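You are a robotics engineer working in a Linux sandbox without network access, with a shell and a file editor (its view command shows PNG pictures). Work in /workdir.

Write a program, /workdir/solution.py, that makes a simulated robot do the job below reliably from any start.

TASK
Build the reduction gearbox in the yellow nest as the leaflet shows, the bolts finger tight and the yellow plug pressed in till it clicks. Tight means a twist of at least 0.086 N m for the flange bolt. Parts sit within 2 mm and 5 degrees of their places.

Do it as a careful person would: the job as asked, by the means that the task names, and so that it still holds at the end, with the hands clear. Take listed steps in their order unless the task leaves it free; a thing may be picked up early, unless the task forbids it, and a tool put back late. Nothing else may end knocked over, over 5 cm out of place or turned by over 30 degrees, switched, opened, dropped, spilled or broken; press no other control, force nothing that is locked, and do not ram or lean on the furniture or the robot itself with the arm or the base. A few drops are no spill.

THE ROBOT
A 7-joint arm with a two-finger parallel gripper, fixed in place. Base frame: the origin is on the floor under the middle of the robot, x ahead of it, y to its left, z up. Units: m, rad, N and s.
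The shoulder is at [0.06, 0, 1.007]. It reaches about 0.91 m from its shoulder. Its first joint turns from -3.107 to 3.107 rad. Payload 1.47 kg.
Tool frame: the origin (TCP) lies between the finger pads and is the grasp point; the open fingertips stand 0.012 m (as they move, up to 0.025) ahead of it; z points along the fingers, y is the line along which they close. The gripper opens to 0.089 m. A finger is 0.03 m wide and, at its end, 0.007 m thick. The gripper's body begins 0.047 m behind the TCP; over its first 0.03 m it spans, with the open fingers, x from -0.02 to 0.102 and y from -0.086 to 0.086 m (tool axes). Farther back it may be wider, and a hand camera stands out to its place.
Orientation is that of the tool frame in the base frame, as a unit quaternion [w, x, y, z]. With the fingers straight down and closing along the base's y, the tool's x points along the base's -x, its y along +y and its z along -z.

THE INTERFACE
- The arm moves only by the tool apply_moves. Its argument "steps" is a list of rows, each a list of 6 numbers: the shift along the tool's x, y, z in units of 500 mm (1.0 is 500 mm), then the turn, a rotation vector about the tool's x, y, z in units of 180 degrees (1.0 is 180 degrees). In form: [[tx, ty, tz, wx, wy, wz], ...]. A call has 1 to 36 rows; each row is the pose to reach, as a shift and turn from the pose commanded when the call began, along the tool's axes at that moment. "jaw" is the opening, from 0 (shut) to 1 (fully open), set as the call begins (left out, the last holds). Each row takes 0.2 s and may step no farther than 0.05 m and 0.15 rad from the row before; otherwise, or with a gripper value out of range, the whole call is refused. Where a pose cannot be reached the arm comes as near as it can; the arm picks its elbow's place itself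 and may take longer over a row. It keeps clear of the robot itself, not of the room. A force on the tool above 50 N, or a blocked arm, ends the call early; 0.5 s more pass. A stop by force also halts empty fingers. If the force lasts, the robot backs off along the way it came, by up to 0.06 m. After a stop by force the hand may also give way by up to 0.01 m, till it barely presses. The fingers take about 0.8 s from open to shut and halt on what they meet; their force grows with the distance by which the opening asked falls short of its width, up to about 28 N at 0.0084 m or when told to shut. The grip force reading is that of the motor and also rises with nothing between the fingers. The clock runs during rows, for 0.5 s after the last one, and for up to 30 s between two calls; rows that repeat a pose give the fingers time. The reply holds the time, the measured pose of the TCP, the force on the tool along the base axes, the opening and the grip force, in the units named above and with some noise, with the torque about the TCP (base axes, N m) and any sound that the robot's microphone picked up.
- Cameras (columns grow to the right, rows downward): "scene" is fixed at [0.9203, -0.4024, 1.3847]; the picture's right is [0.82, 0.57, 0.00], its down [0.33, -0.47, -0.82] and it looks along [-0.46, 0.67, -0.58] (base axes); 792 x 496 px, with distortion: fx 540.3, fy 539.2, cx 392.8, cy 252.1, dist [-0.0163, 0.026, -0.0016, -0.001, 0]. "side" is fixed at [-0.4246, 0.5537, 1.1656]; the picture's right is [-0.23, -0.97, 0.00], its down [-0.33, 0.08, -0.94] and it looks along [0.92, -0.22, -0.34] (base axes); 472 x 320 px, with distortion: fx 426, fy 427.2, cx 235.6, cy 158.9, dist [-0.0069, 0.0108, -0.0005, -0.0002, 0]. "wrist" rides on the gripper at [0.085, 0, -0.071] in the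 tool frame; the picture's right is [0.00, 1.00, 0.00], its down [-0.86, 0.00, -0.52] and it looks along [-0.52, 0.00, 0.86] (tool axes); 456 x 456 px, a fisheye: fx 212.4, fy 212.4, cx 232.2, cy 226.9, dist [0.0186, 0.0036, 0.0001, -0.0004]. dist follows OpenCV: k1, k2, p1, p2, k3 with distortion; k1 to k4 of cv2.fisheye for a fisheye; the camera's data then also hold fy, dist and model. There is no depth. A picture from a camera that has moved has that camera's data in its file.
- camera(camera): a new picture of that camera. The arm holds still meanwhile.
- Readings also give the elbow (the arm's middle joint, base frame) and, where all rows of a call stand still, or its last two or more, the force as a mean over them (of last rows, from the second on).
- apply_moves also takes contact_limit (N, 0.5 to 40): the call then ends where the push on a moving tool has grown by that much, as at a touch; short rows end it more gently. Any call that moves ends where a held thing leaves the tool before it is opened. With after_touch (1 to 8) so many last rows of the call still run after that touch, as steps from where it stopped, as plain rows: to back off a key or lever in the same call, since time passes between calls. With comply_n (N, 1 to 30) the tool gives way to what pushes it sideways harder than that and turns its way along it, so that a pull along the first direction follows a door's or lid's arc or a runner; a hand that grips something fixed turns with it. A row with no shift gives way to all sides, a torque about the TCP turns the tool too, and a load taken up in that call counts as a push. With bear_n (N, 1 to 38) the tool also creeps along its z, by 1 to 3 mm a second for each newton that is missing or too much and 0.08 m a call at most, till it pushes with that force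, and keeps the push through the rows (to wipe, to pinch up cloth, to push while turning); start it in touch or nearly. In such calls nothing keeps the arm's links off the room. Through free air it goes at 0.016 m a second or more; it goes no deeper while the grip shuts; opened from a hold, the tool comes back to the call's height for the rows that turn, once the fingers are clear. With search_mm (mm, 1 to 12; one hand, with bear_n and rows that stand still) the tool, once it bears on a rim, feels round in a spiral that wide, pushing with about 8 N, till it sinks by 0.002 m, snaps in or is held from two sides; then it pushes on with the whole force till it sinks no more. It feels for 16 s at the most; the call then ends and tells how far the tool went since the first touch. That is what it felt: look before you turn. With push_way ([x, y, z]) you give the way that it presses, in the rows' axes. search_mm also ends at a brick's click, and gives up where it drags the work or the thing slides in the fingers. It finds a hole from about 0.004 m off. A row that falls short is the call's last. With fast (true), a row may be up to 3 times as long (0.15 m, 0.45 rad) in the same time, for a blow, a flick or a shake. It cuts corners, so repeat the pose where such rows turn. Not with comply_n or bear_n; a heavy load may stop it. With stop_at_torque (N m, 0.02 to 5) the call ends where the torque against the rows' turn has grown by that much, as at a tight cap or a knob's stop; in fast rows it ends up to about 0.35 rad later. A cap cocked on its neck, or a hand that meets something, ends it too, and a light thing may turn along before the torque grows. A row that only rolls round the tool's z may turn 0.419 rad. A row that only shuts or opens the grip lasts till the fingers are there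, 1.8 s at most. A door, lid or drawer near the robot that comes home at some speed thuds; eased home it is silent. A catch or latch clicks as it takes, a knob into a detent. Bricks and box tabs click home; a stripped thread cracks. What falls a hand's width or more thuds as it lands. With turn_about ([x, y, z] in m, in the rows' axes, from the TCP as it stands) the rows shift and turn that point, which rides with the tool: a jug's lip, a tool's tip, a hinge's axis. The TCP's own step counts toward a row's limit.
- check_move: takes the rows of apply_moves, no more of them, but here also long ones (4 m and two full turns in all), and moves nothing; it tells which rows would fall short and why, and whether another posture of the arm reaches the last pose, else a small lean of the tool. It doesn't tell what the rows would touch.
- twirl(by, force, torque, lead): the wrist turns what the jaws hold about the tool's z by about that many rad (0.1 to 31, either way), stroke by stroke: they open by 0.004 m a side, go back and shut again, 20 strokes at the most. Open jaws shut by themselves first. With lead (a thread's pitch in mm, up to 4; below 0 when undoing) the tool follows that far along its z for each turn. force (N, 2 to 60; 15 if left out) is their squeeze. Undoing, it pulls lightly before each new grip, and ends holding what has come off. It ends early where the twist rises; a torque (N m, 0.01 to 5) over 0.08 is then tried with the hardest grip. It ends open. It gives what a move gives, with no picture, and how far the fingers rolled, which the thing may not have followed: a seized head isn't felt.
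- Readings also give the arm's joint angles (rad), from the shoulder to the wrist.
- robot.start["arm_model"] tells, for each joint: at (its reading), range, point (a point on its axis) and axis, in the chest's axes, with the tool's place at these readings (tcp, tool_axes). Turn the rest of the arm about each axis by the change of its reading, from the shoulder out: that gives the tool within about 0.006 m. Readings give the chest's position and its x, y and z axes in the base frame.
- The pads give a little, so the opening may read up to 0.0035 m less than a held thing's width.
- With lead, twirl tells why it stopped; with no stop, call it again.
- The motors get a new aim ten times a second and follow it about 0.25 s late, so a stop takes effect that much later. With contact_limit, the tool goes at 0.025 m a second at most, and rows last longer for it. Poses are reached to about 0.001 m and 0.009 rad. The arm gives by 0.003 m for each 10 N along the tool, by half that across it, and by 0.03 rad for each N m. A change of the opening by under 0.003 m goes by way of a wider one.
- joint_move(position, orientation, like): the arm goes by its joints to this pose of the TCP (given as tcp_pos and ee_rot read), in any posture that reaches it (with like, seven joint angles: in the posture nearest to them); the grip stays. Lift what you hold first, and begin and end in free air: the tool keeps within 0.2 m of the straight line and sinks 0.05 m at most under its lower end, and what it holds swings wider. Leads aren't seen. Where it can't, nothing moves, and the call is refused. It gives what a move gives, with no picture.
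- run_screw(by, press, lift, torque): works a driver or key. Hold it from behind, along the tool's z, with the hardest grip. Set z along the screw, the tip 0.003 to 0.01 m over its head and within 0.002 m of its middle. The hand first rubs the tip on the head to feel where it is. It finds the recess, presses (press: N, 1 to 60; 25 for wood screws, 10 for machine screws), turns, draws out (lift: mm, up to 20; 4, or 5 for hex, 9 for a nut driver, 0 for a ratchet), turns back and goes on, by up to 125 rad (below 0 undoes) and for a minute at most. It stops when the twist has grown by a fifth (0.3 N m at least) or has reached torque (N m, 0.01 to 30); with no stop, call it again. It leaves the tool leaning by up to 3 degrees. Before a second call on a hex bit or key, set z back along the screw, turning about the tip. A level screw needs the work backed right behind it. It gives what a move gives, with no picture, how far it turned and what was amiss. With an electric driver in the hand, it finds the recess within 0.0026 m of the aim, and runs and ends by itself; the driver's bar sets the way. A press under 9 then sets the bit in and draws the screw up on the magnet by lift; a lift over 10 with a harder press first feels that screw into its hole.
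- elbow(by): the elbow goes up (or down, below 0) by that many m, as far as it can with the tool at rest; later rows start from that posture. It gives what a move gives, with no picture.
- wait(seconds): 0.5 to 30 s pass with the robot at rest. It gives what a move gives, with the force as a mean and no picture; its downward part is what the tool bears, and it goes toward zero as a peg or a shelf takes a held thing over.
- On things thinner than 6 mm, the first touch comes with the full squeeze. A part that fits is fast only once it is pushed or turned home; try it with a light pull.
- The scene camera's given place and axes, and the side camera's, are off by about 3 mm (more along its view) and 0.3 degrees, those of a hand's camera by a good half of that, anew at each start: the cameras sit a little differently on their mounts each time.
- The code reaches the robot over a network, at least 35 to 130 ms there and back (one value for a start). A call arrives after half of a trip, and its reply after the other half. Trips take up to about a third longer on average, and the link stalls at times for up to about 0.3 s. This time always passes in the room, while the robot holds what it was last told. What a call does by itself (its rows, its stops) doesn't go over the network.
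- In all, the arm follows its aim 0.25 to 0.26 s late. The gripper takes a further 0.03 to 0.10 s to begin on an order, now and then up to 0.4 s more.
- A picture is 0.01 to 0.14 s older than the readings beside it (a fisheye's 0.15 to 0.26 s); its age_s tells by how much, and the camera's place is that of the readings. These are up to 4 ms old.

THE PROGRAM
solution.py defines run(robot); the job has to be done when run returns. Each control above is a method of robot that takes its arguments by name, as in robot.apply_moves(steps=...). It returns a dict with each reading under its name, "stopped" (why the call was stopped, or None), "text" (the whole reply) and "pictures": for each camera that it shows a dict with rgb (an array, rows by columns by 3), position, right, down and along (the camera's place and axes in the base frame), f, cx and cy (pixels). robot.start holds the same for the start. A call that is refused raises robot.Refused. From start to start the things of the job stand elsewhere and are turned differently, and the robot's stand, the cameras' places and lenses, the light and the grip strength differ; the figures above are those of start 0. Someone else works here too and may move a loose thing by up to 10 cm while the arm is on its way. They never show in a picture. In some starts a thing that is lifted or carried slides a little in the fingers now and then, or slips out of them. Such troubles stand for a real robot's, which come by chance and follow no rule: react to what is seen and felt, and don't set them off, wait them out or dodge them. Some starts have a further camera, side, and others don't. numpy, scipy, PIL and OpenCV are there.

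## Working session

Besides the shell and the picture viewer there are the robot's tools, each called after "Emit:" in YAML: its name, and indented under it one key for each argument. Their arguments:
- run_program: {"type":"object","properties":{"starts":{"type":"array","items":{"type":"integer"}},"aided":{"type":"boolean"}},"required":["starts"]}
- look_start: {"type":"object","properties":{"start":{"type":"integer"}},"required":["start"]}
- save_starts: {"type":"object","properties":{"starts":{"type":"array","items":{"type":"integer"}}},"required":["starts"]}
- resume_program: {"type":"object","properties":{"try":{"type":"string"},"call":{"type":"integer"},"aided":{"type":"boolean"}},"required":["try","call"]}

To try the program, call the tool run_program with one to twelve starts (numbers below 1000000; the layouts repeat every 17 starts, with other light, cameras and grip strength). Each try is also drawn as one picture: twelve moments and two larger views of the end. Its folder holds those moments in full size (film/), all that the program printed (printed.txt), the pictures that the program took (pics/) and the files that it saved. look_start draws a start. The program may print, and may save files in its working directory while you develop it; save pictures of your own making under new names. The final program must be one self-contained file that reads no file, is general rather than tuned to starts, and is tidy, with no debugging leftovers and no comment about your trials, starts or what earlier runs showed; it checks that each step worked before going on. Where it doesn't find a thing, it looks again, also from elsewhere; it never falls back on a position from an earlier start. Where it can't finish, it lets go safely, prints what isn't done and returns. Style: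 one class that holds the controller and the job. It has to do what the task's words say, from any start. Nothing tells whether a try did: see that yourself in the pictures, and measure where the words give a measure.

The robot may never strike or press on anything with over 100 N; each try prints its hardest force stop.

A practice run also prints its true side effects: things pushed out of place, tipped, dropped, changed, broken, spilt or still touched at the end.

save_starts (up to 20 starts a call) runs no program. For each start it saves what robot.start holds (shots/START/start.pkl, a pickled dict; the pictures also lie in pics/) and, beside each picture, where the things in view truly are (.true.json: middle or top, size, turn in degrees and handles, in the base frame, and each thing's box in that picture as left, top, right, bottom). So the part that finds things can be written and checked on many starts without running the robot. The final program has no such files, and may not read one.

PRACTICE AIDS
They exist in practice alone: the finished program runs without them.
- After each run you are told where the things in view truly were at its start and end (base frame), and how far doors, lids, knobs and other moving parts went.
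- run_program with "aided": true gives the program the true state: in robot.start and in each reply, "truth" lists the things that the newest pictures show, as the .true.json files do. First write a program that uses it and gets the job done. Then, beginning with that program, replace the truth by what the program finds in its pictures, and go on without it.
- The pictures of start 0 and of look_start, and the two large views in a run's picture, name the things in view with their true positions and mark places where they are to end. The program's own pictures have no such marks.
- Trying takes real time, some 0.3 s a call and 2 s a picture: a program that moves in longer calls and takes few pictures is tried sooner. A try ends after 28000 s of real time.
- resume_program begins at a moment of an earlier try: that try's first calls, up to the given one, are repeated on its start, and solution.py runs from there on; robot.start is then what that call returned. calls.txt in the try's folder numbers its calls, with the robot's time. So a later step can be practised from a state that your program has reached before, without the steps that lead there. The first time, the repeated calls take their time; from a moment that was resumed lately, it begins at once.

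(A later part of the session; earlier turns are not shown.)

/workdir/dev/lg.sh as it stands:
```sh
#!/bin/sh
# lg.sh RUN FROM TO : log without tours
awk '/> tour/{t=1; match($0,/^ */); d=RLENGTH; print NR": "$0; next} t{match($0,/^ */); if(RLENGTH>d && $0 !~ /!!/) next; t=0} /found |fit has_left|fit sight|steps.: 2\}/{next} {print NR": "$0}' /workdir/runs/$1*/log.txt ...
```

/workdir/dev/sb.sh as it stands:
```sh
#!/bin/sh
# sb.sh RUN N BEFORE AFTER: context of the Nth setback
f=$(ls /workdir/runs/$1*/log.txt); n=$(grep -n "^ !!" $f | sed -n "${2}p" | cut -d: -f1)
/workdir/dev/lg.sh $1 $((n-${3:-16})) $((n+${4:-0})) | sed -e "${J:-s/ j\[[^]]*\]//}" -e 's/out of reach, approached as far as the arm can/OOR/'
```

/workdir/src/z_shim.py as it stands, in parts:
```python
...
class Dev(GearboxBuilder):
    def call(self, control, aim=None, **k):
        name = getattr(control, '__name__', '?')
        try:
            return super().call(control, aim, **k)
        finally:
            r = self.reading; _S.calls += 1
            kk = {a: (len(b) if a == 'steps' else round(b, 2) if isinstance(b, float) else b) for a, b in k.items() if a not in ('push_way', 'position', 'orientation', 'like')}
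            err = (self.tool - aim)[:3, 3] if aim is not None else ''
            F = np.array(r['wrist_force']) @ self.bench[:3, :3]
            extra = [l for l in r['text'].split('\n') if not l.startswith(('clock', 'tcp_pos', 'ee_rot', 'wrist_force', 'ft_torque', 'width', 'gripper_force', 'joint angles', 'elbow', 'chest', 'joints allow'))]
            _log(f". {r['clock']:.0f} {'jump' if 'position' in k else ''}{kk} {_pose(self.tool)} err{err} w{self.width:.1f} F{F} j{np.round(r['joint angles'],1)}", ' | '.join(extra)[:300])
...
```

```bash
cd /workdir; f=runs/020_start10/log.txt; grep -n "^ !!\|50 N\|> fit_part" $f | cut -c1-60 | tr '\n' ';'; echo; grep -n "stopped in row" $f | grep -v "changed by as much\|left the tool\|it sank" | cut -c1-420; dev/sb.sh 020_start10 2 22; dev/sb.sh 020_start10 3 22
```

```text
73:> fit_part the case;105:> fit_part a lower bearing;145:> fit_part a lower bearing;163: !! the bearing slipped out of the fingers;234:> fit_part a lower bearing;263:   . 292 {'steps': 8, 'bear_n': 15} [ 0.7  0.7 63. ] h-0;264:   . 293 {'steps': 2} [ 0.5 -0.8 92.3] h-0 lean0 err[-0.;266:> fit_part a lower bearing;268:  . 297 {'steps': 14, 'jaw': 0.43} [  98.3 -133.5   91.5;269:  . 298 jump{} [  98.1 -132.9   92.8] h-40 lean0 err[-0.;270:  . 299 {'steps': 2} [  98.1 -133.    92.8] h-40 lean0 e;281:  . 301 {'steps': 1} [  98.1 -133.    92.8] h-40 lean0 e;282:  . 304 {'steps': 14, 'contact_limit': 5.0} [  99.3 -133;283:  . 305 {'steps': 1, 'jaw': 0.0} [  99.2 -133.8   33.9] ;285:  . 309 {'steps': 14} [39.5 -1.7 85.3] h-0 lean0 err[ 0.;286:  . 310 jump{} [38.6 -0.9 87.7] h-0 lean0 err[ 0.1 -0.4 ;287:  . 311 {'steps': 4, 'contact_limit': 5.0} [37.6 -0.4 73;288:  . 313 {'steps': 5, 'contact_limit': 5.0} [38.9 -0.6 59;289:  . 314 {'steps': 4, 'bear_n': 8} [38.8 -0.3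 59.7] h-0 l;292:  . 316 {'steps': 1, 'jaw': 0.39} [38.7 -0.5 59.5] h-0 l;293:  . 318 {'steps': 5} [ 39.4  -0.4 125.7] h-0 lean0 err[ ;295:  . 319 {'steps': 2} [ 39.5  -0.5 125.4] h-0 lean0 err[ ;300:> fit_part the drive shaft;302:  . 330 {'steps': 23, 'jaw': 0.43} [109.9  -3.8 105.1] h;303:  . 331 jump{} [110.1  -5.7 109.3] h-127 lean0 err[ 0.3 ;304:  . 332 {'steps': 2} [109.7  -5.6 109.3] h-127 lean0 err;313:  . 334 {'steps': 1} [109.8  -5.6 109.3] h-125 lean0 err;314:  . 337 {'steps': 14, 'contact_limit': 5.0} [109.6  -4.7;315:  . 338 {'steps': 1, 'jaw': 0.0} [109.6  -4.7  49.2] h-1;317:  . 342 {'steps': 15} [-174.7  -38.8   54.8] h-63 lean0 ;318:  . 343 jump{} [-176.2  -38.4   57.4] h-63 lean0 err[ 0.;319:  . 345 {'steps': 5, 'contact_limit': 3.0} [-176.2  -37.;320:  . 346 {'steps': 5, 'contact_limit': 3.0} [-176.   -37.;322:   . 348 {'steps': 1, 'jaw': 0.39} [-176.   -37.9   37.3;323:   . 349 {'steps': 5} [-175.5  -36.2  108. ] h-63 lean0 ;324:  . 350 {'steps': 2} [-175.3  -36.2  107.7] h-63 lean0 e;329:  . 356 {'steps': 18, 'jaw': 0.29} [317.2  23.6 142.8] h;330:  . 357 jump{} [317.1  19.2 140.4] h-115 lean0 err[ 0.1 ;331:  . 358 {'steps': 2} [317.1  19.2 140.4] h-115 lean0 err;338:  . 359 {'steps': 1} [317.   19.2 141.4] h-115 lean0 err;339:  . 362 {'steps': 14, 'contact_limit': 5.0} [316.8  20.9;340:  . 364 {'steps': 1, 'jaw': 0.0} [316.9  20.7  81.1] h-1;342:  . 367 {'steps': 12} [ 40.1  -1.4 126.5] h-85 lean0 err;343:  . 368 jump{} [ 37.8   0.5 125.1] h-85 lean0 err[0.1 0.;344:  . 369 {'steps': 4, 'contact_limit': 5.0} [ 38.1   0.5 ;345:  . 371 {'steps': 5, 'contact_limit': 5.0} [37.4  0.1 97;346:  . 372 {'steps': 4, 'bear_n': 8} [37.4  0.2 97. ] h-85 ;349:  . 374 {'steps': 1, 'jaw': 0.29} [37.4  0.1 96.9] h-85 ;350:  . 376 {'steps': 5} [ 37.6  -0.3 163.7] h-85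 lean0 err[;352:  . 377 {'steps': 2} [ 37.6  -0.3 163.5] h-85 lean0 err[;357:> fit_part the drive shaft's gear;359:  . 382 {'steps': 14, 'jaw': 0.66} [-274.6   77.7   85.9;360:  . 383 jump{} [-275.2   77.3   89. ] h-60 lean0 err[-0.;361:  . 384 {'steps': 2} [-275.3   77.    88.5] h-60 lean0 e;366:  . 385 {'steps': 1} [-275.3   77.    88.6] h-60 lean0 e;367:  . 388 {'steps': 14, 'contact_limit': 5.0} [-274.8   77;368:  . 390 {'steps': 1, 'jaw': 0.0} [-275.2   77.9   28.9] ;370:  . 394 {'steps': 14} [ 38.1   0.8 159.3] h-85 lean0 err;371:  . 394 jump{} [ 37.9  -0.4 157.9] h-85 lean0 err[-0.2 -;372:  . 396 {'steps': 4, 'contact_limit': 5.0} [ 38.1  -1.1 ;373:  . 400 {'steps': 17, 'contact_limit': 5.0} [37.6  0.8 7;374:  . 402 {'steps': 4, 'bear_n': 8} [37.5  1.3 70. ] h-85 ;377:  . 403 {'steps': 1, 'jaw': 0.63} [37.6  1.  70. ] h-85 ;378:  . 404 {'steps': 5} [ 38.5   0.8 137.8] h-85 lean0 err[;380:  . 406 {'steps': 2} [ 38.7   1.  137.6] h-85 lean0 err[;385:> fit_part the spacer;387:  . 410 {'steps': 14, 'jaw': 0.35} [-263.7 -173.5   86.7;388:  . 411 {'by': 0.3} [-263.3 -173.7   86.7] h-45 lean0 er;389:  . 412 jump{} [-263.  -172.2   90.4] h-45 lean0 err[-0.;390:  . 413 {'steps': 2} [-262.9 -172.4   90.1] h-45 lean0 e;395:  . 414 {'steps': 1} [-263.5 -171.7   89.8] h-45 lean0 e;396:  . 418 {'steps': 14, 'contact_limit': 5.0} [-263.6 -172;397:  . 419 {'steps': 1, 'jaw': 0.0} [-263.7 -172.9   29.4] ;399:  . 422 {'steps': 14} [ 37.7  -1.2 159.8] h-86 lean0 err;400:  . 424 jump{} [ 37.7  -1.1 159.1] h-86 lean0 err[-0.4 -;401:  . 425 {'steps': 4, 'contact_limit': 5.0} [ 38.9  -0.2 ;402:  . 428 {'steps': 14, 'contact_limit': 5.0} [37.8 -1.1 8;403:  . 430 {'steps': 4, 'bear_n': 8} [37.9 -0.  82.3] h-86 ;406:  . 431 {'steps': 1, 'jaw': 0.31} [37.9 -0.2 82.3] h-86 ;407:  . 433 {'steps':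 5} [ 39.5  -0.4 149.4] h-86 lean0 err[;409:  . 434 {'steps': 2} [ 39.5  -0.2 149.6] h-86 lean0 err[;414:> fit_part the layshaft;416:  . 455 {'steps': 17, 'jaw': 0.43} [ 150.2 -119.2   86.5;417:  . 456 jump{} [ 150.1 -116.9   90.2] h-5 lean0 err[0.3 ;418:  . 457 {'steps': 2} [ 150.1 -117.1   90. ] h-5 lean0 er;428:  . 459 {'steps': 1} [ 150.1 -117.1   90. ] h-5 lean0 er;429:  . 462 {'steps': 14, 'contact_limit': 5.0} [ 148.1 -116;430:  . 464 {'steps': 1, 'jaw': 0.0} [ 148.2 -116.9   27.2] ;432:  . 469 {'steps': 24} [ 263.2 -125.9   47. ] h-130 lean0;433:  . 470 jump{} [ 263.  -126.1   47. ] h-130 lean0 err[-0;434:  . 472 {'steps': 5, 'contact_limit': 3.0} [ 262.8 -126.;435:  . 473 {'steps': 5, 'contact_limit': 3.0} [ 263.5 -126.;437:   . 474 {'steps': 1, 'jaw': 0.39} [ 263.4 -126.2   26.8;438:   . 476 {'steps': 5} [ 262.4 -128.1   96. ] h-130 lean0;439:  . 477 {'steps': 2} [ 262.7 -127.9   95.5] h-130 lean0 ;444:  . 491 {'steps': 15, 'jaw': 0.4} [ 184.6 -118.8   86.9];445:  . 491 jump{} [ 184.2 -117.2   87.4] h-91 lean0 err[-0.;446:  . 492 {'steps': 2} [ 184.3 -117.4   87.3] h-91 lean0 e;455:  . 494 {'steps': 1} [ 184.5 -116.9   87.3] h-89 lean0 e;456:  . 497 {'steps': 14, 'contact_limit': 5.0} [ 184.5 -115;457:  . 499 {'steps': 1, 'jaw': 0.0} [ 184.3 -115.6   27.3] ;459:  . 504 {'steps': 23} [-284.2   17.5   44. ] h12 lean0 e;460:  . 505 {'by': 0.3} [-284.    17.6   43.9] h12 lean0 err;461:  . 506 jump{} [-287.4   18.5   47.2] h12 lean0 err[-0.3;462:  . 508 {'steps': 5, 'contact_limit': 3.0} [-287.7   17.;463:  . 509 {'steps': 5, 'contact_limit': 3.0} [-287.7   18.;465:   . 510 {'steps': 1, 'jaw': 0.37} [-287.8   18.1   28.4;466:   . 512 {'steps': 5} [-286.7   18.5   97.5] h12 lean0 e;467:  . 513 {'steps': 2} [-286.6   18.5   97.1] h12 lean0 er;472:  . 520 {'steps': 29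, 'jaw': 0.4} [-279.2   21.6  150.6];473:  . 522 {'steps': 6, 'jaw': 0.4} [-275.7   22.6   89.8] ;474:  . 523 jump{} [-279.   21.   91.] h-168 lean25 err[0.4 ;475:  . 524 {'steps': 2} [-278.9   20.8   90.9] h-168 lean25;481:  . 525 {'steps': 1} [-279.7   19.5   90.8] h-167 lean25;482:  . 528 {'steps': 14, 'contact_limit': 5.0} [-279.2   19;483:  . 530 {'steps': 1, 'jaw': 0.0} [-279.2   19.5   31.7] ;485:  . 535 {'steps': 23} [-249.6  -77.5   52.9] h-124 lean4;487: !! the layshaft slipped out of the fingers;489: . 537 {'steps': 7} [-248.4  -75.2  150.4] h-124 lean46 ;491: . 544 {'steps': 29, 'jaw': 1.0} [-395.1  -57.4  228.5] ;492: . 545 jump{} [-396.3  -59.6  229.2] h10 lean0 err[-0.  ;493: . 546 {'steps': 2} [-396.5  -60.   229.3] h10 lean0 err;495: . 549 {'steps': 11, 'jaw': 1.0} [-174.9 -182.2  177.3] ;496: . 550 jump{} [-176.1 -180.2  179.8] h10 lean0 err[0.2 0;497: . 551 {'steps': 2} [-176.1 -180.3  179.7] h10 lean0 err;499: . 554 {'steps': 10, 'jaw': 1.0} [  47.7 -181.7  220.4] ;500: . 555 jump{} [  43.5 -180.5  219. ] h10 lean0 err[-0.2 ;501: . 556 {'steps': 2} [  43.5 -180.5  219.2] h10 lean0 err;503: . 559 {'steps': 11, 'jaw': 1.0} [286.4 -24.7 204.7] h0 ;504: . 560 jump{} [286.  -24.9 205.5] h0 lean10 err[0.1 0.1 ;505: . 561 {'steps': 2} [286.  -24.9 205.3] h0 lean10 err[0.;507: . 566 {'steps': 21, 'jaw': 1.0} [279.1 -24.9 199.3] h-1;508: . 567 jump{} [277.8 -24.3 200.3] h-110 lean15 err[-0.3 ;509: . 568 {'steps': 2} [278.1 -24.4 200.2] h-110 lean15 err;511: . 571 {'steps': 10, 'jaw': 1.0} [ 40.1 -75.3 178.5] h-1;512: . 572 jump{} [ 40.8 -74.5 179.7] h-110 lean0 err[-0.1  ;513: . 573 {'steps': 2} [ 40.7 -75.  179.2] h-110 lean0 err[;515: . 576 {'steps': 10, 'jaw': 1.0} [-202.8  -55.5  201. ] ;516: . 577 {'by': 0.3} [-202.6  -55.5  200.9] h-110 lean15 e;517: . 578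 jump{} [-201.6  -55.   199.5] h-110 lean15 err[ 0;518: . 579 {'steps': 2} [-201.6  -55.   199.4] h-110 lean15 ;520: . 582 {'steps': 10, 'jaw': 1.0} [-419.   -45.   178.7] ;521: . 583 jump{} [-420.   -45.   179.9] h-110 lean0 err[-0.;522: . 584 {'steps': 2} [-419.4  -44.7  179.9] h-110 lean0 e;524: . 589 {'steps': 19, 'jaw': 1.0} [-396.9   14.5  234.9] ;525: . 590 jump{} [-397.9   13.9  235.4] h156 lean10 err[0.1;526: . 591 {'steps': 2} [-398.2   13.6  235.5] h156 lean10 e;528: . 594 {'steps': 13, 'jaw': 1.0} [-124.9 -137.6  176.7] ;529: . 595 jump{} [-125.5 -140.8  179.1] h140 lean0 err[-0.3;530: . 596 {'steps': 2} [-125.1 -140.6  179.5] h140 lean0 er;532: . 599 {'steps': 10, 'jaw': 1.0} [ 106.3 -131.4  217.1] ;533: . 600 jump{} [ 104.8 -129.9  219.4] h130 lean0 err[-0.6;534: . 601 {'steps': 2} [ 105.2 -130.   219.3] h130 lean0 er;536: . 604 {'steps': 11, 'jaw': 1.0} [326.3  -9.5 187.6] h13;537: . 605 jump{} [324.6  -9.7 189.5] h130 lean0 err[-0.7  0;538: . 606 {'steps': 2} [324.6  -9.7 189.3] h130 lean0 err[-;553:> fit_part the layshaft;555:  . 640 {'steps': 20, 'jaw': 0.4} [-241.6   -5.3   92.7];556:  . 641 {'by': 0.3} [-241.6   -5.8   92.8] h-146 lean25 ;557:  . 642 jump{} [-241.   -4.   91.] h-146 lean25 err[0.2 ;558:  . 644 {'steps': 2} [-241.1   -4.2   90.9] h-146 lean25;564:  . 645 {'steps': 1} [-242.2   -4.    90.5] h-144 lean25;565:  . 648 {'steps': 14, 'contact_limit': 5.0} [-241.6   -3;566:  . 650 {'steps': 1, 'jaw': 0.0} [-241.6   -3.7   31. ] ;568:  . 655 {'steps': 21} [-236.7 -108.6   50.9] h-110 lean6;569:  . 656 {'by': 0.3} [-236.3 -108.4   50.8] h-110 lean65 ;570:  . 657 jump{} [-236.5 -108.6   51.5] h-110 lean65 err[ ;571:  . 659 {'steps': 5, 'contact_limit': 3.0} [-236.9 -108.;572:  . 660 {'steps': 5, 'contact_limit': 3.0} [-236.3 -107.;574:   . 662 {'steps':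 1, 'jaw': 0.37} [-236.3 -107.2   31.5;575:   . 663 {'steps': 5} [-238.7 -106.8  101.7] h-110 lean6;576:  . 664 {'steps': 2} [-238.7 -107.   102.7] h-110 lean65;581: !! the layshaft did not stay where it was put;583: . 666 {'steps': 4} [-235.8 -107.   150.4] h-110 lean65 ;585: . 674 {'steps': 32, 'jaw': 1.0} [-345.1   -7.7  210.1] ;586: . 675 {'by': 0.3} [-344.8   -7.6  210.1] h30 lean0 err ;587: . 676 jump{} [-346.6   -7.7  209.2] h30 lean0 err[-0.2 ;588: . 677 {'steps': 2} [-346.6   -7.7  209.1] h30 lean0 err;590: . 680 {'steps': 11, 'jaw': 1.0} [-125.3 -127.   158.5] ;591: . 681 jump{} [-126.3 -127.7  159.6] h30 lean0 err[ 0.1 ;592: . 682 {'steps': 2} [-126.2 -127.6  159.5] h30 lean0 err;594: . 685 {'steps': 10, 'jaw': 1.0} [  95.5 -127.3  198.1] ;595: . 686 jump{} [  93.7 -127.8  199.2] h30 lean0 err[ 0.1 ;596: . 687 {'steps': 2} [  93.8 -127.4  199.5] h30 lean0 err;598: . 690 {'steps': 11, 'jaw': 1.0} [341.8  33.  185. ] h20;599: . 691 jump{} [340.3  32.5 185. ] h20 lean10 err[ 0.1 -0;600: . 692 {'steps': 2} [340.5  32.5 185. ] h20 lean10 err[ ;602: . 697 {'steps': 21, 'jaw': 1.0} [360.3  -3.9 179.1] h-9;603: . 698 jump{} [359.8  -4.  179.5] h-90 lean15 err[-0.2 -;604: . 700 {'steps': 2} [359.9  -3.9 179.6] h-90 lean15 err[;606: . 702 {'steps': 10, 'jaw': 1.0} [130.3 -53.9 158.9] h-9;607: . 703 jump{} [129.9 -54.8 159.7] h-90 lean0 err[-0.1  0;608: . 704 {'steps': 2} [130.  -54.7 159.5] h-90 lean0 err[-;610: . 707 {'steps': 10, 'jaw': 1.0} [-120.8  -33.   178. ] ;611: . 708 {'by': 0.3} [-120.5  -33.1  177.9] h-90 lean15 er;612: . 709 jump{} [-120.3  -33.5  180.5] h-90 lean15 err[-0.;613: . 710 {'steps': 2} [-120.3  -33.5  180.3] h-90 lean15 e;615: . 713 {'steps': 10, 'jaw': 1.0} [-328.4  -29.4  161. ] ;616: . 714 jump{} [-330.8  -25.2  159.4] h-90 lean0 err[-0.8;617: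 . 715 {'steps': 2} [-330.6  -25.3  159.3] h-90 lean0 er;619: . 720 {'steps': 21, 'jaw': 1.0} [-339.7   34.2  214.6] ;620: . 721 jump{} [-339.9   33.   215.3] h160 lean10 err[0.3;621: . 722 {'steps': 2} [-340.    32.7  214.8] h160 lean10 e;623: . 726 {'steps': 13, 'jaw': 1.0} [ -73.6 -127.3  157.4] ;624: . 727 jump{} [ -73.8 -127.4  159.7] h150 lean0 err[-0.2;625: . 728 {'steps': 2} [ -74.  -127.5  159.6] h150 lean0 er;627: . 731 {'steps': 10, 'jaw': 1.0} [ 149.2 -127.5  200. ] ;628: . 732 jump{} [ 146.4 -127.3  199. ] h150 lean0 err[-0. ;629: . 733 {'steps': 2} [ 146.4 -127.2  199.3] h150 lean0 er;631: . 736 {'steps': 11, 'jaw': 1.0} [367.4  -9.3 169.5] h15;632: . 737 jump{} [366.7  -7.7 169.2] h150 lean0 err[ 0.3 -0;633: . 738 {'steps': 2} [366.3  -7.4 169.3] h150 lean0 err[-;648:> fit_part the layshaft;650:  . 772 {'steps': 22, 'jaw': 0.4} [-215.4  -50.2   89.3];651:  . 774 {'by': 0.3} [-214.9  -49.9   89.5] h-112 lean30 ;652:  . 775 jump{} [-212.9  -49.4   91.6] h-112 lean30 err[0;653:  . 776 {'steps': 2} [-213.   -49.6   91.4] h-112 lean30;660:  . 777 {'steps': 1} [-213.4  -49.9   92.4] h-111 lean30;661:  . 780 {'steps': 13, 'contact_limit': 5.0} [-212.6  -49;662:  . 782 {'steps': 1, 'jaw': 0.0} [-212.5  -49.5   32. ] ;664:  . 786 {'steps': 18} [-238.1 -109.2   47.6] h-110 lean6;665:  . 787 {'by': 0.3} [-238.2 -109.1   47.6] h-110 lean60 ;666:  . 789 jump{} [-236.5 -109.7   48.2] h-110 lean60 err[ ;667:  . 790 {'steps': 5, 'contact_limit': 3.0} [-237.1 -109.;668:  . 792 {'steps': 5, 'contact_limit': 3.0} [-237.4 -109.;670:   . 793 {'steps': 1, 'jaw': 0.37} [-236.8 -109.6   27.6;671:   . 794 {'steps': 5} [-236.8 -110.3   97.6] h-110 lean6;672:  . 796 {'steps': 2} [-237.3 -110.1   97.5] h-110 lean60;677:  . 802 {'steps': 23, 'jaw': 0.34} [-230.5  -90.8  118.6;678:  .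 802 jump{} [-230.8  -90.3  119.6] h-55 lean0 err[-0.;679:  . 804 {'steps': 2} [-230.7  -90.6  119.1] h-55 lean0 e;686:  . 805 {'steps': 1} [-230.1  -89.4  117.9] h-55 lean0 e;687:  . 808 {'steps': 13, 'contact_limit': 5.0} [-230.3  -89;688:  . 810 {'steps': 1, 'jaw': 0.0} [-230.3  -89.7   60.1] ;690:  . 813 {'steps': 12} [ -0.9  -1.2 130. ] h-6 lean0 err[;691:  . 814 jump{} [ -0.3  -0.2 128.5] h-6 lean0 err[-0.1  0;692:  . 816 {'steps': 7, 'contact_limit': 5.0} [  0.6  -0.7 ;693:  . 817 {'steps': 5, 'contact_limit': 5.0} [ 0.  -1.  86;694:  . 819 {'steps': 4, 'bear_n': 8} [-0.1 -0.4 86.5] h-6 l;697:  . 820 {'steps': 1, 'jaw': 0.34} [-0.1 -0.5 86.5] h-6 l;698:  . 822 {'steps': 5} [  1.5  -0.8 151.9] h-6 lean0 err[ ;700:  . 823 {'steps': 2} [  1.4  -0.9 151.5] h-6 lean0 err[ ;705:> fit_part the layshaft's gear;707:  . 828 {'steps': 14, 'jaw': 0.66} [-331.5  -64.9   81.1;708:  . 829 jump{} [-330.2  -67.5   85.1] h-50 lean0 err[ 0.;709:  . 830 {'steps': 2} [-330.5  -67.5   85.2] h-50 lean0 e;713:  . 832 {'steps': 1} [-331.5  -67.2   85.4] h-50 lean0 e;714:  . 835 {'steps': 13, 'contact_limit': 5.0} [-331.2  -67;715:  . 836 {'steps': 1, 'jaw': 0.0} [-331.2  -67.6   26.7] ;717:  . 839 {'steps': 15} [-87.9 -16.6  88.2] h-29 lean0 err;719: !! the gear slipped out of the fingers;721: . 841 {'steps': 4} [-90.1 -18.  148. ] h-29 lean0 err[-;723: . 846 {'steps': 16, 'jaw': 1.0} [-307.7   36.1  < truncated 10354 characters >2 {'by': 0.3} [-170.8  -82.4   50.6] h-60 lean25;1031:  . 1233 jump{} [-170.1  -82.1   51.3] h-60 lean25 err[;1032:  . 1234 {'steps': 5, 'contact_limit': 3.0} [-170.4  -8;1033:  . 1236 {'steps': 5, 'contact_limit': 3.0} [-170.7  -8;1035:   . 1237 {'steps': 1, 'jaw': 0.2} [-170.7  -81.6   31.;1036:   . 1239 {'steps': 5} [-169.9  -82.1  100.7] h-60 lean;1037:  . 1240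 {'steps': 2} [-169.9  -81.8  100.9] h-60 lean2;1042:  . 1244 {'steps': 12, 'jaw': 0.24} [-158.2 -101.1   96;1043:  . 1244 jump{} [-160.  -100.2   99.1] h-60 lean0 err[0;1044:  . 1246 {'steps': 2} [-159.9 -100.2   99. ] h-60 lean0;1049:  . 1247 {'steps': 1} [-159.9 -100.2   99. ] h-60 lean0;1050:  . 1250 {'steps': 13, 'contact_limit': 5.0} [-161.   -;1051:  . 1252 {'steps': 1, 'jaw': 0.0} [-161.   -99.4   39.7;1053:  . 1257 {'steps': 24} [-32.3 -37.2 153.7] h74 lean0 er;1054:  . 1258 {'by': 0.3} [-32.3 -37.3 153.5] h74 lean0 err ;1055:  . 1259 jump{} [-30.5 -37.  153.8] h74 lean0 err[-0.2 ;1056:  . 1263 {'steps': 16, 'contact_limit': 5.0} [-29.4 -38;1057:  . 1264 {'steps': 5, 'contact_limit': 5.0} [-30.2 -36.;1058:  . 1266 {'steps': 4, 'bear_n': 8} [-30.2 -36.5  65.5] ;1061:  . 1267 {'steps': 1, 'jaw': 0.2} [-30.2 -36.6  65.6] h;1062:  . 1269 {'steps': 6} [-30.  -38.  149.3] h74 lean0 err;1064:  . 1270 {'steps': 2} [-29.9 -37.9 149.1] h74 lean0 err;1069:> fit_part the cover;1071:  . 1275 {'steps': 14, 'jaw': 0.87} [ -37.2 -132.8  100;1072:  . 1276 jump{} [ -37.1 -133.2  105.8] h10 lean0 err[-0;1073:  . 1277 {'steps': 2} [ -37.1 -133.1  105.7] h10 lean0 ;1078:  . 1279 {'steps': 4} [ -23.2 -142.4  105.5] h8 lean0 e;1079:  . 1282 {'steps': 13, 'contact_limit': 5.0} [ -24.3 -1;1080:  . 1284 {'steps': 1, 'jaw': 0.0} [ -24.4 -141.7   44.2;1082:  . 1287 {'steps': 10} [ 11.7   2.6 170.9] h-1 lean0 er;1083:  . 1288 jump{} [ 11.4  -0.5 172.9] h-1 lean0 err[ 0.1 ;1084:  . 1289 {'steps': 4, 'contact_limit': 5.0} [ 11.5  -0.;1085:  . 1292 {'steps': 17, 'contact_limit': 5.0} [ 10.8   1;1086:  . 1293 {'steps': 4, 'bear_n': 8} [ 10.5   1.8 123.9] ;1087:  . 1310 {'steps': 4, 'bear_n': 10, 'search_mm': 3} [ 1;1088:  . 1311 {'steps': 4} [ 13.8   0.  170.1] h-1 lean0 err;1089:  . 1312 {'steps':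 2} [ 13.9   0.5 170.4] h-1 lean0 err;1093:  . 1315 {'steps': 5} [ 12.4  -1.9 169.2] h-0 lean0 err;1094:  . 1316 jump{} [ 11.1  -0.8 173.9] h-1 lean0 err[-0.1 ;1095:  . 1317 {'steps': 4, 'contact_limit': 5.0} [ 10.9  -0.;1096:  . 1320 {'steps': 17, 'contact_limit': 5.0} [ 11.9  -0;1097:  . 1321 {'steps': 4, 'bear_n': 8} [ 11.7  -0.2 123.8] ;1098:  . 1338 {'steps': 4, 'bear_n': 10, 'search_mm': 4} [ 1;1099:  . 1339 {'steps': 4} [ 10.1  -0.8 169.8] h-0 lean0 err;1100:  . 1340 {'steps': 2} [ 10.1  -0.7 169.5] h-0 lean0 err;1104:  . 1343 {'steps': 5} [ 11.   -1.6 169.4] h-1 lean0 err;1105:  . 1344 jump{} [ 11.1   0.  173.5] h-0 lean0 err[-0.2 ;1106:  . 1345 {'steps': 4, 'contact_limit': 5.0} [ 12.1   0.;1107:  . 1347 {'steps': 17, 'contact_limit': 5.0} [ 10.9  -1;1108:  . 1349 {'steps': 4, 'bear_n': 8} [ 11.    0.7 123.8] ;1109:  . 1366 {'steps': 4, 'bear_n': 10, 'search_mm': 5} [  ;1110:  . 1367 {'steps': 4} [  5.   -0.9 168.7] h-0 lean0 err;1111:  . 1368 {'steps': 2} [  4.9  -0.7 168.7] h-0 lean0 err;1116: !! the cover does not go into its place;1119:  . 1373 {'steps': 14} [-234.7   -9.1   60.6] h-60 lean;1120:  . 1374 jump{} [-234.7   -9.2   64.1] h-60 lean0 err[-;1121:  . 1375 {'steps': 5, 'contact_limit': 3.0} [-234.2   -;1122:  . 1377 {'steps': 5, 'contact_limit': 3.0} [-234.6   -;1124:   . 1378 {'steps': 1, 'jaw': 0.83} [-234.5   -9.4   43;1125:   . 1379 {'steps': 5} [-234.5   -9.6  111.8] h-60 lean;1126:  . 1380 {'steps': 2} [-234.5   -9.6  111.4] h-60 lean0;1130: . 1382 {'steps': 3} [-234.3   -9.7  149.4] h-60 lean0 ;1132: . 1386 {'steps': 15, 'jaw': 1.0} [-396.2  -65.2  230. ;1133: . 1388 jump{} [-396.8  -60.7  229.4] h10 lean0 err[-0.;1134: . 1388 {'steps': 2} [-396.3  -60.1  229.5] h10 lean0 e;1136: . 1392 {'steps': 11, 'jaw': 1.0} [-176.  -182.4  179.8;1137: . 1392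 jump{} [-176.6 -180.7  179.8] h10 lean0 err[-0.;1138: . 1393 {'steps': 2} [-176.6 -180.8  179.8] h10 lean0 e;1140: . 1396 {'steps': 10, 'jaw': 1.0} [  42.5 -182.3  218.8;1141: . 1397 jump{} [  43.3 -180.3  219. ] h10 lean0 err[-0.;1142: . 1398 {'steps': 2} [  43.3 -180.4  219.1] h10 lean0 e;1144: . 1402 {'steps': 11, 'jaw': 1.0} [284.8 -25.5 204.8] h;1145: . 1402 jump{} [286.3 -24.8 205.3] h-0 lean10 err[0.3 0;1146: . 1404 {'steps': 2} [286.  -24.9 204.9] h-0 lean10 err;1148: . 1409 {'steps': 21, 'jaw': 1.0} [277. -24. 200.] h-11;1149: . 1410 jump{} [278.2 -24.4 199.8] h-110 lean15 err[ 0.;1150: . 1411 {'steps': 2} [278.1 -24.3 199.8] h-110 lean15 e;1152: . 1414 {'steps': 10, 'jaw': 1.0} [ 39.4 -77.9 179.8] h;1153: . 1414 jump{} [ 40.8 -75.2 179.8] h-110 lean0 err[-0.1;1154: . 1416 {'steps': 2} [ 40.6 -75.3 179.6] h-110 lean0 er;1156: . 1418 {'steps': 10, 'jaw': 1.0} [-199.8  -56.   200.5;1157: . 1419 {'by': 0.3} [-199.9  -56.   200.5] h-110 lean15;1158: . 1421 jump{} [-202.1  -55.3  199.6] h-110 lean15 err[;1159: . 1422 {'steps': 2} [-201.9  -55.3  199.6] h-110 lean1;1161: . 1424 {'steps': 10, 'jaw': 1.0} [-420.5  -43.1  178.6;1162: . 1425 jump{} [-419.4  -44.3  179.4] h-110 lean0 err[-;1163: . 1426 {'steps': 2} [-419.3  -44.2  179.1] h-110 lean0;1165: . 1431 {'steps': 19, 'jaw': 1.0} [-398.2   11.5  236.9;1166: . 1432 jump{} [-398.4   13.   234.9] h157 lean10 err[-;1167: . 1433 {'steps': 2} [-397.7   13.5  234.9] h157 lean10;1169: . 1437 {'steps': 13, 'jaw': 1.0} [-124.5 -139.2  178.9;1170: . 1438 jump{} [-125.3 -140.3  179.3] h140 lean0 err[-0;1171: . 1439 {'steps': 2} [-125.3 -140.2  179.4] h140 lean0 ;1173: . 1442 {'steps': 10, 'jaw': 1.0} [ 104.7 -131.2  217.5;1174: . 1443 jump{} [ 105.4 -129.8  219.3] h130 lean0 err[ 0;1175: . 1444 {'steps': 2} [ 105.4 -129.8  219.4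] h130 lean0 ;1177: . 1447 {'steps': 11, 'jaw': 1.0} [326.1  -9.4 188.9] h;1178: . 1448 jump{} [325.7  -9.7 189.3] h130 lean0 err[ 0.3 ;1179: . 1449 {'steps': 2} [325.3  -9.7 189.1] h130 lean0 err;1186:> fit_part the cover;1188:  . 1464 {'steps': 24, 'jaw': 0.87} [-203.3  -23.   149;1189:  . 1466 {'steps': 4, 'jaw': 0.87} [-227.4  -23.4  105.;1190:  . 1467 {'by': 0.3} [-226.5  -23.4  104.9] h-60 lean0 ;1191:  . 1468 jump{} [-227.8  -22.6  105.2] h-59 lean0 err[-;1192:  . 1469 {'steps': 2} [-227.6  -22.5  105.1] h-59 lean0;1196:  . 1471 {'steps': 1} [-226.7  -22.9  105.3] h-59 lean0;1197:  . 1474 {'steps': 14, 'contact_limit': 5.0} [-227.6  -;1198:  . 1476 {'steps': 1, 'jaw': 0.0} [-227.5  -21.8   45.7;1200:  . 1480 {'steps': 15} [ 12.2   2.4 173.5] h1 lean0 err;1201:  . 1480 jump{} [ 11.9   0.8 175. ] h0 lean0 err[ 0.4 -;1202:  . 1482 {'steps': 4, 'contact_limit': 5.0} [ 12.3   1.;1203:  . 1486 {'steps': 17, 'contact_limit': 5.0} [11.3  0.5;1204:  . 1487 {'steps': 4, 'bear_n': 8} [11.   0.9 89. ] h0 ;1205:  . 1490 {'steps': 4, 'bear_n': 10, 'search_mm': 3} [11;1208:  . 1491 {'steps': 1, 'jaw': 0.83} [11.7  0.1 83.8] h1 ;1209:  . 1492 {'steps': 5} [ 10.6  -1.2 152.9] h1 lean1 err[;1211:  . 1493 {'steps': 2} [ 10.8  -1.2 152.6] h1 lean1 err[;1216:> fit_part a bolt;1218:  . 1501 {'steps': 19, 'jaw': 0.26} [ 184.3 -165.8  149;1219:  . 1502 jump{} [ 184.1 -165.6  149. ] h-110 lean0 err[;1220:  . 1503 {'steps': 2} [ 184.  -165.5  149. ] h-110 lean;1225:  . 1504 {'steps': 1} [ 182.4 -165.6  148.8] h-110 lean;1226:  . 1508 {'steps': 14, 'contact_limit': 5.0} [ 184.4 -1;1227:  . 1509 {'steps': 1, 'jaw': 0.0} [ 184.3 -165.7   88.7;1229:  . 1513 {'steps': 19} [-69.6   1.3 198.3] h-10 lean0 e;1230:  . 1514 jump{} [-69.4   0.  197. ] h-10 lean0 err[0.2 ;1231:  . 1516 {'steps': 4, 'contact_limit':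 5.0} [-69.3   0.;1232:  . 1519 {'steps': 13, 'contact_limit': 5.0} [-69.2   0;1233:  . 1520 {'steps': 4, 'bear_n': 8} [-69.2   0.2 125.7] ;1236:  . 1522 {'steps': 1, 'jaw': 0.26} [-69.3   0.1 125.6] ;1237:  . 1523 {'steps': 5} [-70.2   1.4 192.1] h-10 lean0 er;1239:  . 1525 {'steps': 2} [-70.3   1.4 192.1] h-10 lean0 er;1244:> fit_part a bolt;1246:  . 1530 {'steps': 18, 'jaw': 0.26} [262.  90. 144.] h-;1247:  . 1531 {'by': 0.3} [261.8  89.9 144.1] h-110 lean0 er;1248:  . 1532 jump{} [263.6  88.4 148.8] h-110 lean0 err[ 0.;1249:  . 1533 {'steps': 2} [263.   89.2 149. ] h-110 lean0 e;1253:  . 1535 {'steps': 1} [263.8  88.4 148.9] h-110 lean0 e;1254:  . 1538 {'steps': 14, 'contact_limit': 5.0} [263.4  88;1255:  . 1539 {'steps': 1, 'jaw': 0.0} [263.5  89.4  88.9] h;1257:  . 1542 {'steps': 12} [ 69.6  29.9 194.1] h-89 lean0 e;1258:  . 1543 jump{} [ 68.4  31.4 196.8] h-89 lean0 err[ 0.5;1259:  . 1544 {'steps': 4, 'contact_limit': 5.0} [ 68.3  30.;1260:  . 1548 {'steps': 13, 'contact_limit': 5.0} [ 68.2  31;1261:  . 1549 {'steps': 4, 'bear_n': 8} [ 68.2  31.7 126.4] ;1264:  . 1551 {'steps': 1, 'jaw': 0.26} [ 68.2  31.7 126.4] ;1265:  . 1552 {'steps': 5} [ 67.6  30.4 191.6] h-89 lean0 er;1267:  . 1553 {'steps': 2} [ 67.9  30.8 191.1] h-89 lean0 er;1272:> fit_part a bolt;1274:  . 1557 {'steps': 8, 'jaw': 0.26} [ 72.7 -89.4 143.1] ;1275:  . 1558 jump{} [ 74.4 -89.  148.6] h-90 lean0 err[ 0.5;1276:  . 1559 {'steps': 2} [ 74.4 -88.9 148.5] h-90 lean0 er;1280:  . 1560 {'steps': 1} [ 74.4 -88.9 148.5] h-90 lean0 er;1281:  . 1564 {'steps': 14, 'contact_limit': 5.0} [ 74.1 -88;1282:  . 1565 {'steps': 1, 'jaw': 0.0} [ 74.  -88.7  89.4] h;1284:  . 1568 {'steps': 9} [ 68.8 -30.8 196.4] h-90 lean0 er;1285:  . 1568 jump{} [ 68.5 -28.9 197.3] h-90 lean0 err[ 0.1;1286:  . 1570 {'steps': 4, 'contact_limit':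 5.0} [ 68.5 -29.;1287:  . 1573 {'steps': 13, 'contact_limit': 5.0} [ 68.3 -29;1288:  . 1575 {'steps': 4, 'bear_n': 8} [ 68.3 -29.5 126.9] ;1291:  . 1576 {'steps': 1, 'jaw': 0.26} [ 68.3 -29.6 126.9] ;1292:  . 1578 {'steps': 5} [ 68.9 -30.3 192.5] h-90 lean0 er;1294:  . 1579 {'steps': 2} [ 68.9 -30.  192.3] h-90 lean0 er;1302:> fit_part the plug;1304:  . 1586 {'steps': 24, 'jaw': 0.39} [-22.7 104.6  88. ];1305:  . 1587 {'by': 0.3} [-22.5 104.8  88.4] h45 lean0 err ;1306:  . 1588 jump{} [-24.  106.8  93.5] h45 lean0 err[0.1 0;1307:  . 1589 {'steps': 2} [-24.4 106.4  93. ] h45 lean0 err;1311:  . 1591 {'steps': 1} [-24.5 105.6  92.1] h45 lean0 err;1312:  . 1595 {'steps': 14, 'contact_limit': 5.0} [-23.1 107;1313:  . 1596 {'steps': 1, 'jaw': 0.0} [-23.1 106.9  32.7] h;1315:  . 1599 {'steps': 12} [ 12.2   1.5 154.4] h1 lean0 err;1316:  . 1600 jump{} [ 11.9   0.8 154.5] h1 lean0 err[-0.4  ;1317:  . 1602 {'steps': 7, 'contact_limit': 5.0} [ 12.7   0.;1318:  . 1603 {'steps': 4, 'contact_limit': 5.0} [ 12.6   0.;1319:  . 1605 {'steps': 4, 'bear_n': 8} [ 12.7   1.5 121.5] ;1320:  . 1607 {'steps': 4, 'bear_n': 10, 'search_mm': 3} [ 1;1322: . 1609 {'steps': 6, 'bear_n': 18} [ 12.4   1.2 118.5] ;1324:  . 1611 {'steps': 1, 'jaw': 0.36} [ 12.5   1.  118.6] ;1325:  . 1613 {'steps': 5} [ 13.3   1.7 177.7] h0 lean0 err[;1327:  . 1614 {'steps': 2} [ 13.3   1.7 178.6] h0 lean0 err[;1334:  . 1616 {'steps': 1} [ 13.3   1.8 179.5] h0 lean0 err[;1335: . 1620 {'steps': 17, 'jaw': 1.0} [  -0.7 -255.7  240.3;1336: . 1621 jump{} [  -0.  -254.9  249.4] h-90 lean0 err[-0;
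263:   . 292 {'steps': 8, 'bear_n': 15} [ 0.7  0.7 63. ] h-0 lean0 err w5.6 F[0.1 2.3 1.5] j[ 0.8  0.4  0.1  2.1 -0.   0.7 -1.4] mean force: [-1.1, -0.59, 4.47] | stops so far: 1, the hardest at 50 N | stopped in row 3: the force on the tool passed its limit at 50 N (the readings are from after the stop); the commanded pose is now the measured one
465: . 510 {steps: 1, jaw: 0.37} [-287.8 18.1 28.4] h12 lean0 err[-0.1 0.1 0. ] w32.8 F[0.1 0.4 0.5] | stops so far: 1, the hardest at 50 N
466: . 512 {steps: 5} [-286.7 18.5 97.5] h12 lean0 err[ 1.1 0.5 -0.9] w32.8 F[ 0.7 -0.1 0.6] stops so far: 1, the hardest at 50 N
468: pic45
470: sight layshaft[-307.9 14.2 11.5] tilt90 => layshaft[-309.2 14.4 11.5] tilt90 c0.96 e0.26 a1248 true-seen [ 1.4 -0.1 0.5]
471: > pick [layshaft[-309.2 14.4 11.5] tilt90 c0.96 e0.26 a1248 w26 tool [-279.4 20.9 31. ] h-168 lean25 -> [-236.7 -108.3 30.5] h-110 lean65 worth 14.9]
472: . 520 {steps: 29, jaw: 0.4} [-279.2 21.6 150.6] h-148 lean22 err[1.2 1.1 0.6] w36.1 F[ 0.6 0.4 -0.8] stops so far: 1, the hardest at 50 N
473: . 522 {steps: 6, jaw: 0.4} [-275.7 22.6 89.8] h-168 lean25 err[ 3.7 1.7 -1.2] w36.1 F[-0.2 0.5 1.1] stops so far: 1, the hardest at 50 N
474: . 523 jump{} [-279. 21. 91.] h-168 lean25 err[0.4 0.1 0. ] w36.1 F[ 0.3 -0.1 -0.3] stops so far: 1, the hardest at 50 N
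476: pic46
478: sight layshaft[-309.2 14.4 11.5] tilt90 c0.96 e0.26 a1248 => layshaft[-308.8 12.8 11.5] tilt90 c0.93 e0.20 a1616 true-seen [1.1 1. 0.5]
481: . 525 {steps: 1} [-279.7 19.5 90.8] h-167 lean25 err[-0.5 -0.3 -0.2] w36.1 F[ 0.8 -0.8 0.1] stops so far: 1, the hardest at 50 N
482: . 528 {steps: 14, cl: 5.0} [-279.2 19.5 31.5] h-167 lean25 err[-0. -0.3 0.5] w36.1 F[0.6 0.2 0.3] stops so far: 1, the hardest at 50 N
483: . 530 {steps: 1, jaw: 0.0} [-279.2 19.5 31.7] h-167 lean25 err[-0. -0.3 0.7] w24.1 F[-0.3 0.8 0.5] | stops so far: 1, the hardest at 50 N
484: > set_down [-230. -90. 0.]
485: . 535 {steps: 23} [-249.6 -77.5 52.9] h-124 lean46 err[-12.7 31.5 2.5] w0.0 F[-0.3 -0.7 0.6] stops so far: 1, the hardest at 50 N | stopped in row 18: the held thing left the tool; the comman
486: !! the layshaft slipped out of the fingers
487: !! the layshaft slipped out of the fingers
559: pic59
561: sight layshaft[-266.4 -21.7 11.5] tilt90 c0.90 e0.11 a2728 => layshaft[-266.5 -22.6 11.5] tilt90 c0.99 e0.18 a1632 true-seen [ 1. -0.1 0.5]
564: . 645 {steps: 1} [-242.2 -4. 90.5] h-144 lean25 err[-0.3 0.6 -0.5] w36.5 F[ 0.1 0.1 -0.5] stops so far: 1, the hardest at 50 N
565: . 648 {steps: 14, cl: 5.0} [-241.6 -3.7 30.9] h-144 lean25 err[ 0.2 0.9 -0.1] w36.5 F[-0.3 -1.3 -0.5] stops so far: 1, the hardest at 50 N
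566: . 650 {steps: 1, jaw: 0.0} [-241.6 -3.7 31. ] h-144 lean25 err[0.2 0.9 0. ] w23.9 F[1.1 0.7 0.3] | stops so far: 1, the hardest at 50 N
567: > set_down [-230. -90. 0.]
568: . 655 {steps: 21} [-236.7 -108.6 50.9] h-110 lean65 err[-0. -0.3 -0.3] w23.9 F[ 0.1 0.2 -1.3] | stops so far: 1, the hardest at 50 N
569: . 656 {by: 0.3} [-236.3 -108.4 50.8] h-110 lean65 err w23.9 F[ 0.1 0.4 -0.6] OOR: row 1 | stops so far: 1, the hardest at 50 N
570: . 657 jump{} [-236.5 -108.6 51.5] h-110 lean65 err[ 0.1 -0.3 0.3] w23.9 F[0.4 0.1 0.1] stops so far: 1, the hardest at 50 N
571: . 659 {steps: 5, cl: 3.0} [-236.9 -108.2 34.5] h-110 lean65 err[-0.2 0.1 -0.7] w23.9 F[-0.6 -0.8 -1.6] stops so far: 1, the hardest at 50 N
572: . 660 {steps: 5, cl: 3.0} [-236.3 -107.1 31.5] h-110 lean65 err[0.3 1.2 1.8] w23.9 F[-0.1 0.4 -0.3] stops so far: 1, the hardest at 50 N | stopped in row 4: TOUCH
573: > let_go
574: . 662 {steps: 1, jaw: 0.37} [-236.3 -107.2 31.5] h-110 lean65 err[ 0.1 -0.1 0. ] w33.2 F[-0.1 -0.1 -0.1] | stops so far: 1, the hardest at 50 N
575: . 663 {steps: 5} [-238.7 -106.8 101.7] h-110 lean65 err[-2.4 0.3 0.2] w33.2 F[-0.8 -0.1 -0.4] stops so far: 1, the hardest at 50 N
577: pic60
579: sight layshaft[-230. -90. 0.] tilt0 => None true-seen [ 16.6 41. -16.5]
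580: !! the layshaft did not stay where it was put
581: !! the layshaft did not stay where it was put
```

```bash
cd /workdir; sed -i "s/'chest', 'joints allow'))/'chest', 'joints allow', 'stops so far'))/" src/z_shim.py; sed -i 's/-e "s\/mean force/-e "s\/stops so far: [0-9]*, the hardest at [0-9]* N\/\/" -e "s\/mean force/' dev/lg.sh; W=150 dev/lg.sh 020_start10 234 265 | sed -e 's/ j\[[^]]*\]//' | grep -v "jump\|pic[0-9]"; sed -n '1069,1077p;1090,1092p' runs/020_start10/log.txt | grep -v " \. " | cut -c1-190; grep -n "found cover" runs/020_start10/log.txt
```

```text
234: > fit_part a lower bearing
235: > pick [bearing[125.1 82.9 0. ] tilt0 c1.09 e0.48 a1578 w28 tool [125.1 82.9 32.7] h-135 lean0 -> [ 0.2 -0.8 58.7] h-0 lean0 worth 16.7]
236: . 266 {steps: 13, jaw: 0.43} [127.3 84. 95. ] h-135 lean0 err[2.1 1.1 2.3] w37.4 F[-0.3 -0.1 0.9] 
241: sight bearing[125.1 82.9 0. ] tilt0 c1.09 e0.48 a1578 => bearing[125.1 82.9 0. ] tilt0 c1.34 e0.53 a846 true-seen [0.1 0.4 0.3]
244: . 270 {steps: 1} [125.2 83. 92.7] h-135 lean0 err[ 0.1 0. -0. ] w37.4 F[ 0.1 0.4 -0.6] 
245: . 273 {steps: 13, cl: 5.0} [124.9 82.9 32.5] h-135 lean0 err[-0.3 -0.1 -0.2] w37.4 F[-0.1 0.4 0.5] 
246: . 274 {steps: 1, jaw: 0.0} [124.9 82.7 32.4] h-135 lean0 err[-0.3 -0.2 -0.3] w27.8 F[-0.3 0.1 -0.5] 
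247: > insert a lower bearing [ 0. 0. 14.]
248: . 280 {steps: 23} [ 1.1 -0.1 87. ] h-0 lean0 err[0.5 0.7 0.6] w27.5 F[ 0.1 -0.4 0.5] 
249: . 281 {by: 0.3} [ 1.2 -0.1 87.1] h-0 lean0 err w0.0 F[ 0.3 0.3 -1. ] out of reach, approached as far as the arm
250: !! the bearing slipped out of the fingers
251: . 282 {steps: 1, jaw: 0.39} [ 1.2 -0.1 87.1] h-0 lean0 err[0. 0. 0.] w34.8 F[0.5 0.5 0.7] 
252: . 284 {steps: 5} [ 0.7 -0.6 156.5] h-0 lean0 err[-0.5 -0.5 -0.6] w34.8 F[ 0.3 0.3 -0.3] 
253: > check_seated a lower bearing [bearing[125.1 82.9 0. ] tilt0 c1.09 e0.48 a1578 w28 tool [124.9 82.7 32.4] h-135 lean0 -> [ 0.5 -0.8 58.4] h-0 le
256: fit measure_case case[ 0.3 -0.2 12. ] tilt0 c0.00 e0.62 a0
257: case [ 0.3 -0.2 12. ] -0.36 true-seen [-0.9 1.5 0. ] last bearing [0.5 0.1 4.3]
258: fit check_seated bearing[ 1.3 0.7 26. ] tilt0 c0.00 e0.47 a0
259: > feel_top bearing[ 0.3 -0.2 26. ] tilt0 0 15
260: . 288 {steps: 7, jaw: 0.0} [-1.1 -0.3 82.8] h-0 lean0 err[-1.4 -0.1 0.6] w0.0 F[0.3 0.3 0.2] 
262: . 291 {steps: 10, cl: 4.0} [-0.1 0.1 66.5] h-0 lean0 err[-0.4 0.3 8.3] w0.0 F[-0.3 -0.1 0.3] stopped in row 8: T
263: . 292 {steps: 8, bear_n: 15} [ 0.7 0.7 63. ] h-0 lean0 err w5.6 F[0.1 2.3 1.5] | | stopped in row 3: the force o
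265: = 0.79
> fit_part the cover
 > pick [cover[ -48.6 -135.3    0. ] tilt0 c0.97 e0.55 a29333 w67 tool [ -36.8 -133.3   45.2] h10 lean0 -> [12.2 -0.2 83.2] h-1 lean0 worth 21.6]
  pic110
  fit sight cover[ -35.4 -143.    -0. ] tilt0 c0.80 e0.12 a12342
  sight cover[ -48.6 -135.3    0. ] tilt0 c0.97 e0.55 a29333 => cover[ -35.4 -143.    -0. ] tilt0 c0.80 e0.12 a12342 true-seen [12.9  0.8  0. ]
  fit has_left bolt[ 75.6 -87.7   0. ] tilt0 c0.60 e0.23 a351
  pic111
  fit measure_case case[ 0.1 -0.4 12. ] tilt0 c0.00 e0.31 a0
  case [ 0.1 -0.4 12. ] -0.93 true-seen [-0.7  1.7 -0. ] last dowel [0.2 0.4 0.4]
54: found cover[ -48.7 -135.3    0. ] tilt0 c0.97 e0.55 a28674
216:found cover[ -48.8 -135.2    0. ] tilt0 c0.96 e0.55 a29135
540:found cover[ -48.8 -135.4    0. ] tilt0 c0.95 e0.55 a25950
635:found cover[ -48.9 -135.2    0. ] tilt0 c0.97 e0.57 a28925
772:found cover[ -48.6 -135.3    0. ] tilt0 c0.97 e0.55 a29333
1181:found cover[-233.6  -12.     0. ] tilt0 c0.93 e0.59 a25948
```

```bash
cd /workdir; cat > dev/slips.py <<'EOF'
import re,sys,glob
for pat in sys.argv[1:]:
  for f in sorted(glob.glob(f'/workdir/runs/{pat}*/log.txt')):
    L=open(f).read().split('\n'); last=-9
    for i,l in enumerate(L):
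        m=re.search(r'!! the (.*) slipped',l)
        if m and i>last+2:
            last=i; k=m.group(1)
            j=max(n for n in range(i) if '> pick' in L[n]); p=re.search(r'pick \[[a-z ]*(\[.*?\]).*-> (\[.*?\])',L[j])
            at=re.search(r'\} (\[.*?\])',L[i-1]).group(1)
            def found(rng):
                out=[];seen=False
                for n in rng:
                    if 'found ' in L[n]:
                        seen=True
                        if 'found '+k+'[' in L[n]: out.append(L[n].split(k)[1])
                    elif seen: break
                return out
            b,a=found(range(i,0,-1)),found(range(i,len(L)))
            xy=lambda s:[float(v) for v in re.search(r'\[(.*?)\]',s).group(1).split()][:2]
            new=[s for s in a if all(abs(xy(s)[0]-xy(t)[0])+abs(xy(s)[1]-xy(t)[1])>4 for t in b)]
            print(re.sub(' +',' ',f"{f.split('/')[3]} {k} from {p.group(1)} to {p.group(2)} noticed {at} => {new}"))
EOF
python3 dev/slips.py 019 020
```

```text
019_start5 bearing from [ 395.6 -114.5 0. ] to [-36.8 0.6 58.7] noticed [140.6 -47. 86.1] => ['[248.6 -74.1 0. ] tilt0 c1.22 e0.45 a1540']
019_start5 drive shaft from [316.9 19.1 10. ] to [38.5 0.1 96.8] noticed [188.9 11.8 109.2] => ['[323.4 18.1 33.1] tilt94 c0.77 e0.39 a3351']
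019_start6 bearing from [ 381.4 -147.7 0. ] to [37.9 -0.2 98.7] noticed [163.1 -54.8 69.6] => ['[ 305.7 -112.1 0. ] tilt0 c1.26 e0.52 a1548']
020_start10 bearing from [391.9 -89.4 0. ] to [ 0.2 -0.8 58.7] noticed [ 75.3 -18. 87.8] => ['[105.2 -11.7 26. ] tilt90 c0.49 e0.37 a1278']
020_start10 bearing from [125.1 82.9 0. ] to [ 0.2 -0.8 58.7] noticed [ 1.2 -0.1 87.1] => ['[ 260.2 -129.7 0. ] tilt0 c1.18 e0.49 a1586', '[-163.2 -53.8 14. ] tilt90 c0.74 e0.25 a1264']
020_start10 layshaft from [-309.2 14.4 11.5] to [-236.7 -108.3 30.5] noticed [-249.6 -77.5 52.9] => ['[-266.4 -21.7 11.5] tilt90 c0.90 e0.11 a2728']
020_start10 gear from [-330.4 -67.3 0. ] to [ 0.4 -0.8 82.7] noticed [-87.9 -16.6 88.2] => ['[-254.5 -54.3 0. ] tilt0 c1.00 e0.58 a5761']
020_start12 bearing from [ 358.2 -162.4 0. ] to [-37.6 -0.5 58.7] noticed [ 358.7 -162.2 44. ] => ['[ 368.9 -170.2 0. ] tilt0 c1.07 e0.40 a1300']
020_start4 spacer from [ 84.7 -180.3 0. ] to [37.2 0.4 82.9] noticed [ 39. -8.6 159.8] => ['[ 70.6 -130.3 0. ] tilt0 c0.83 e0.67 a1004']
```

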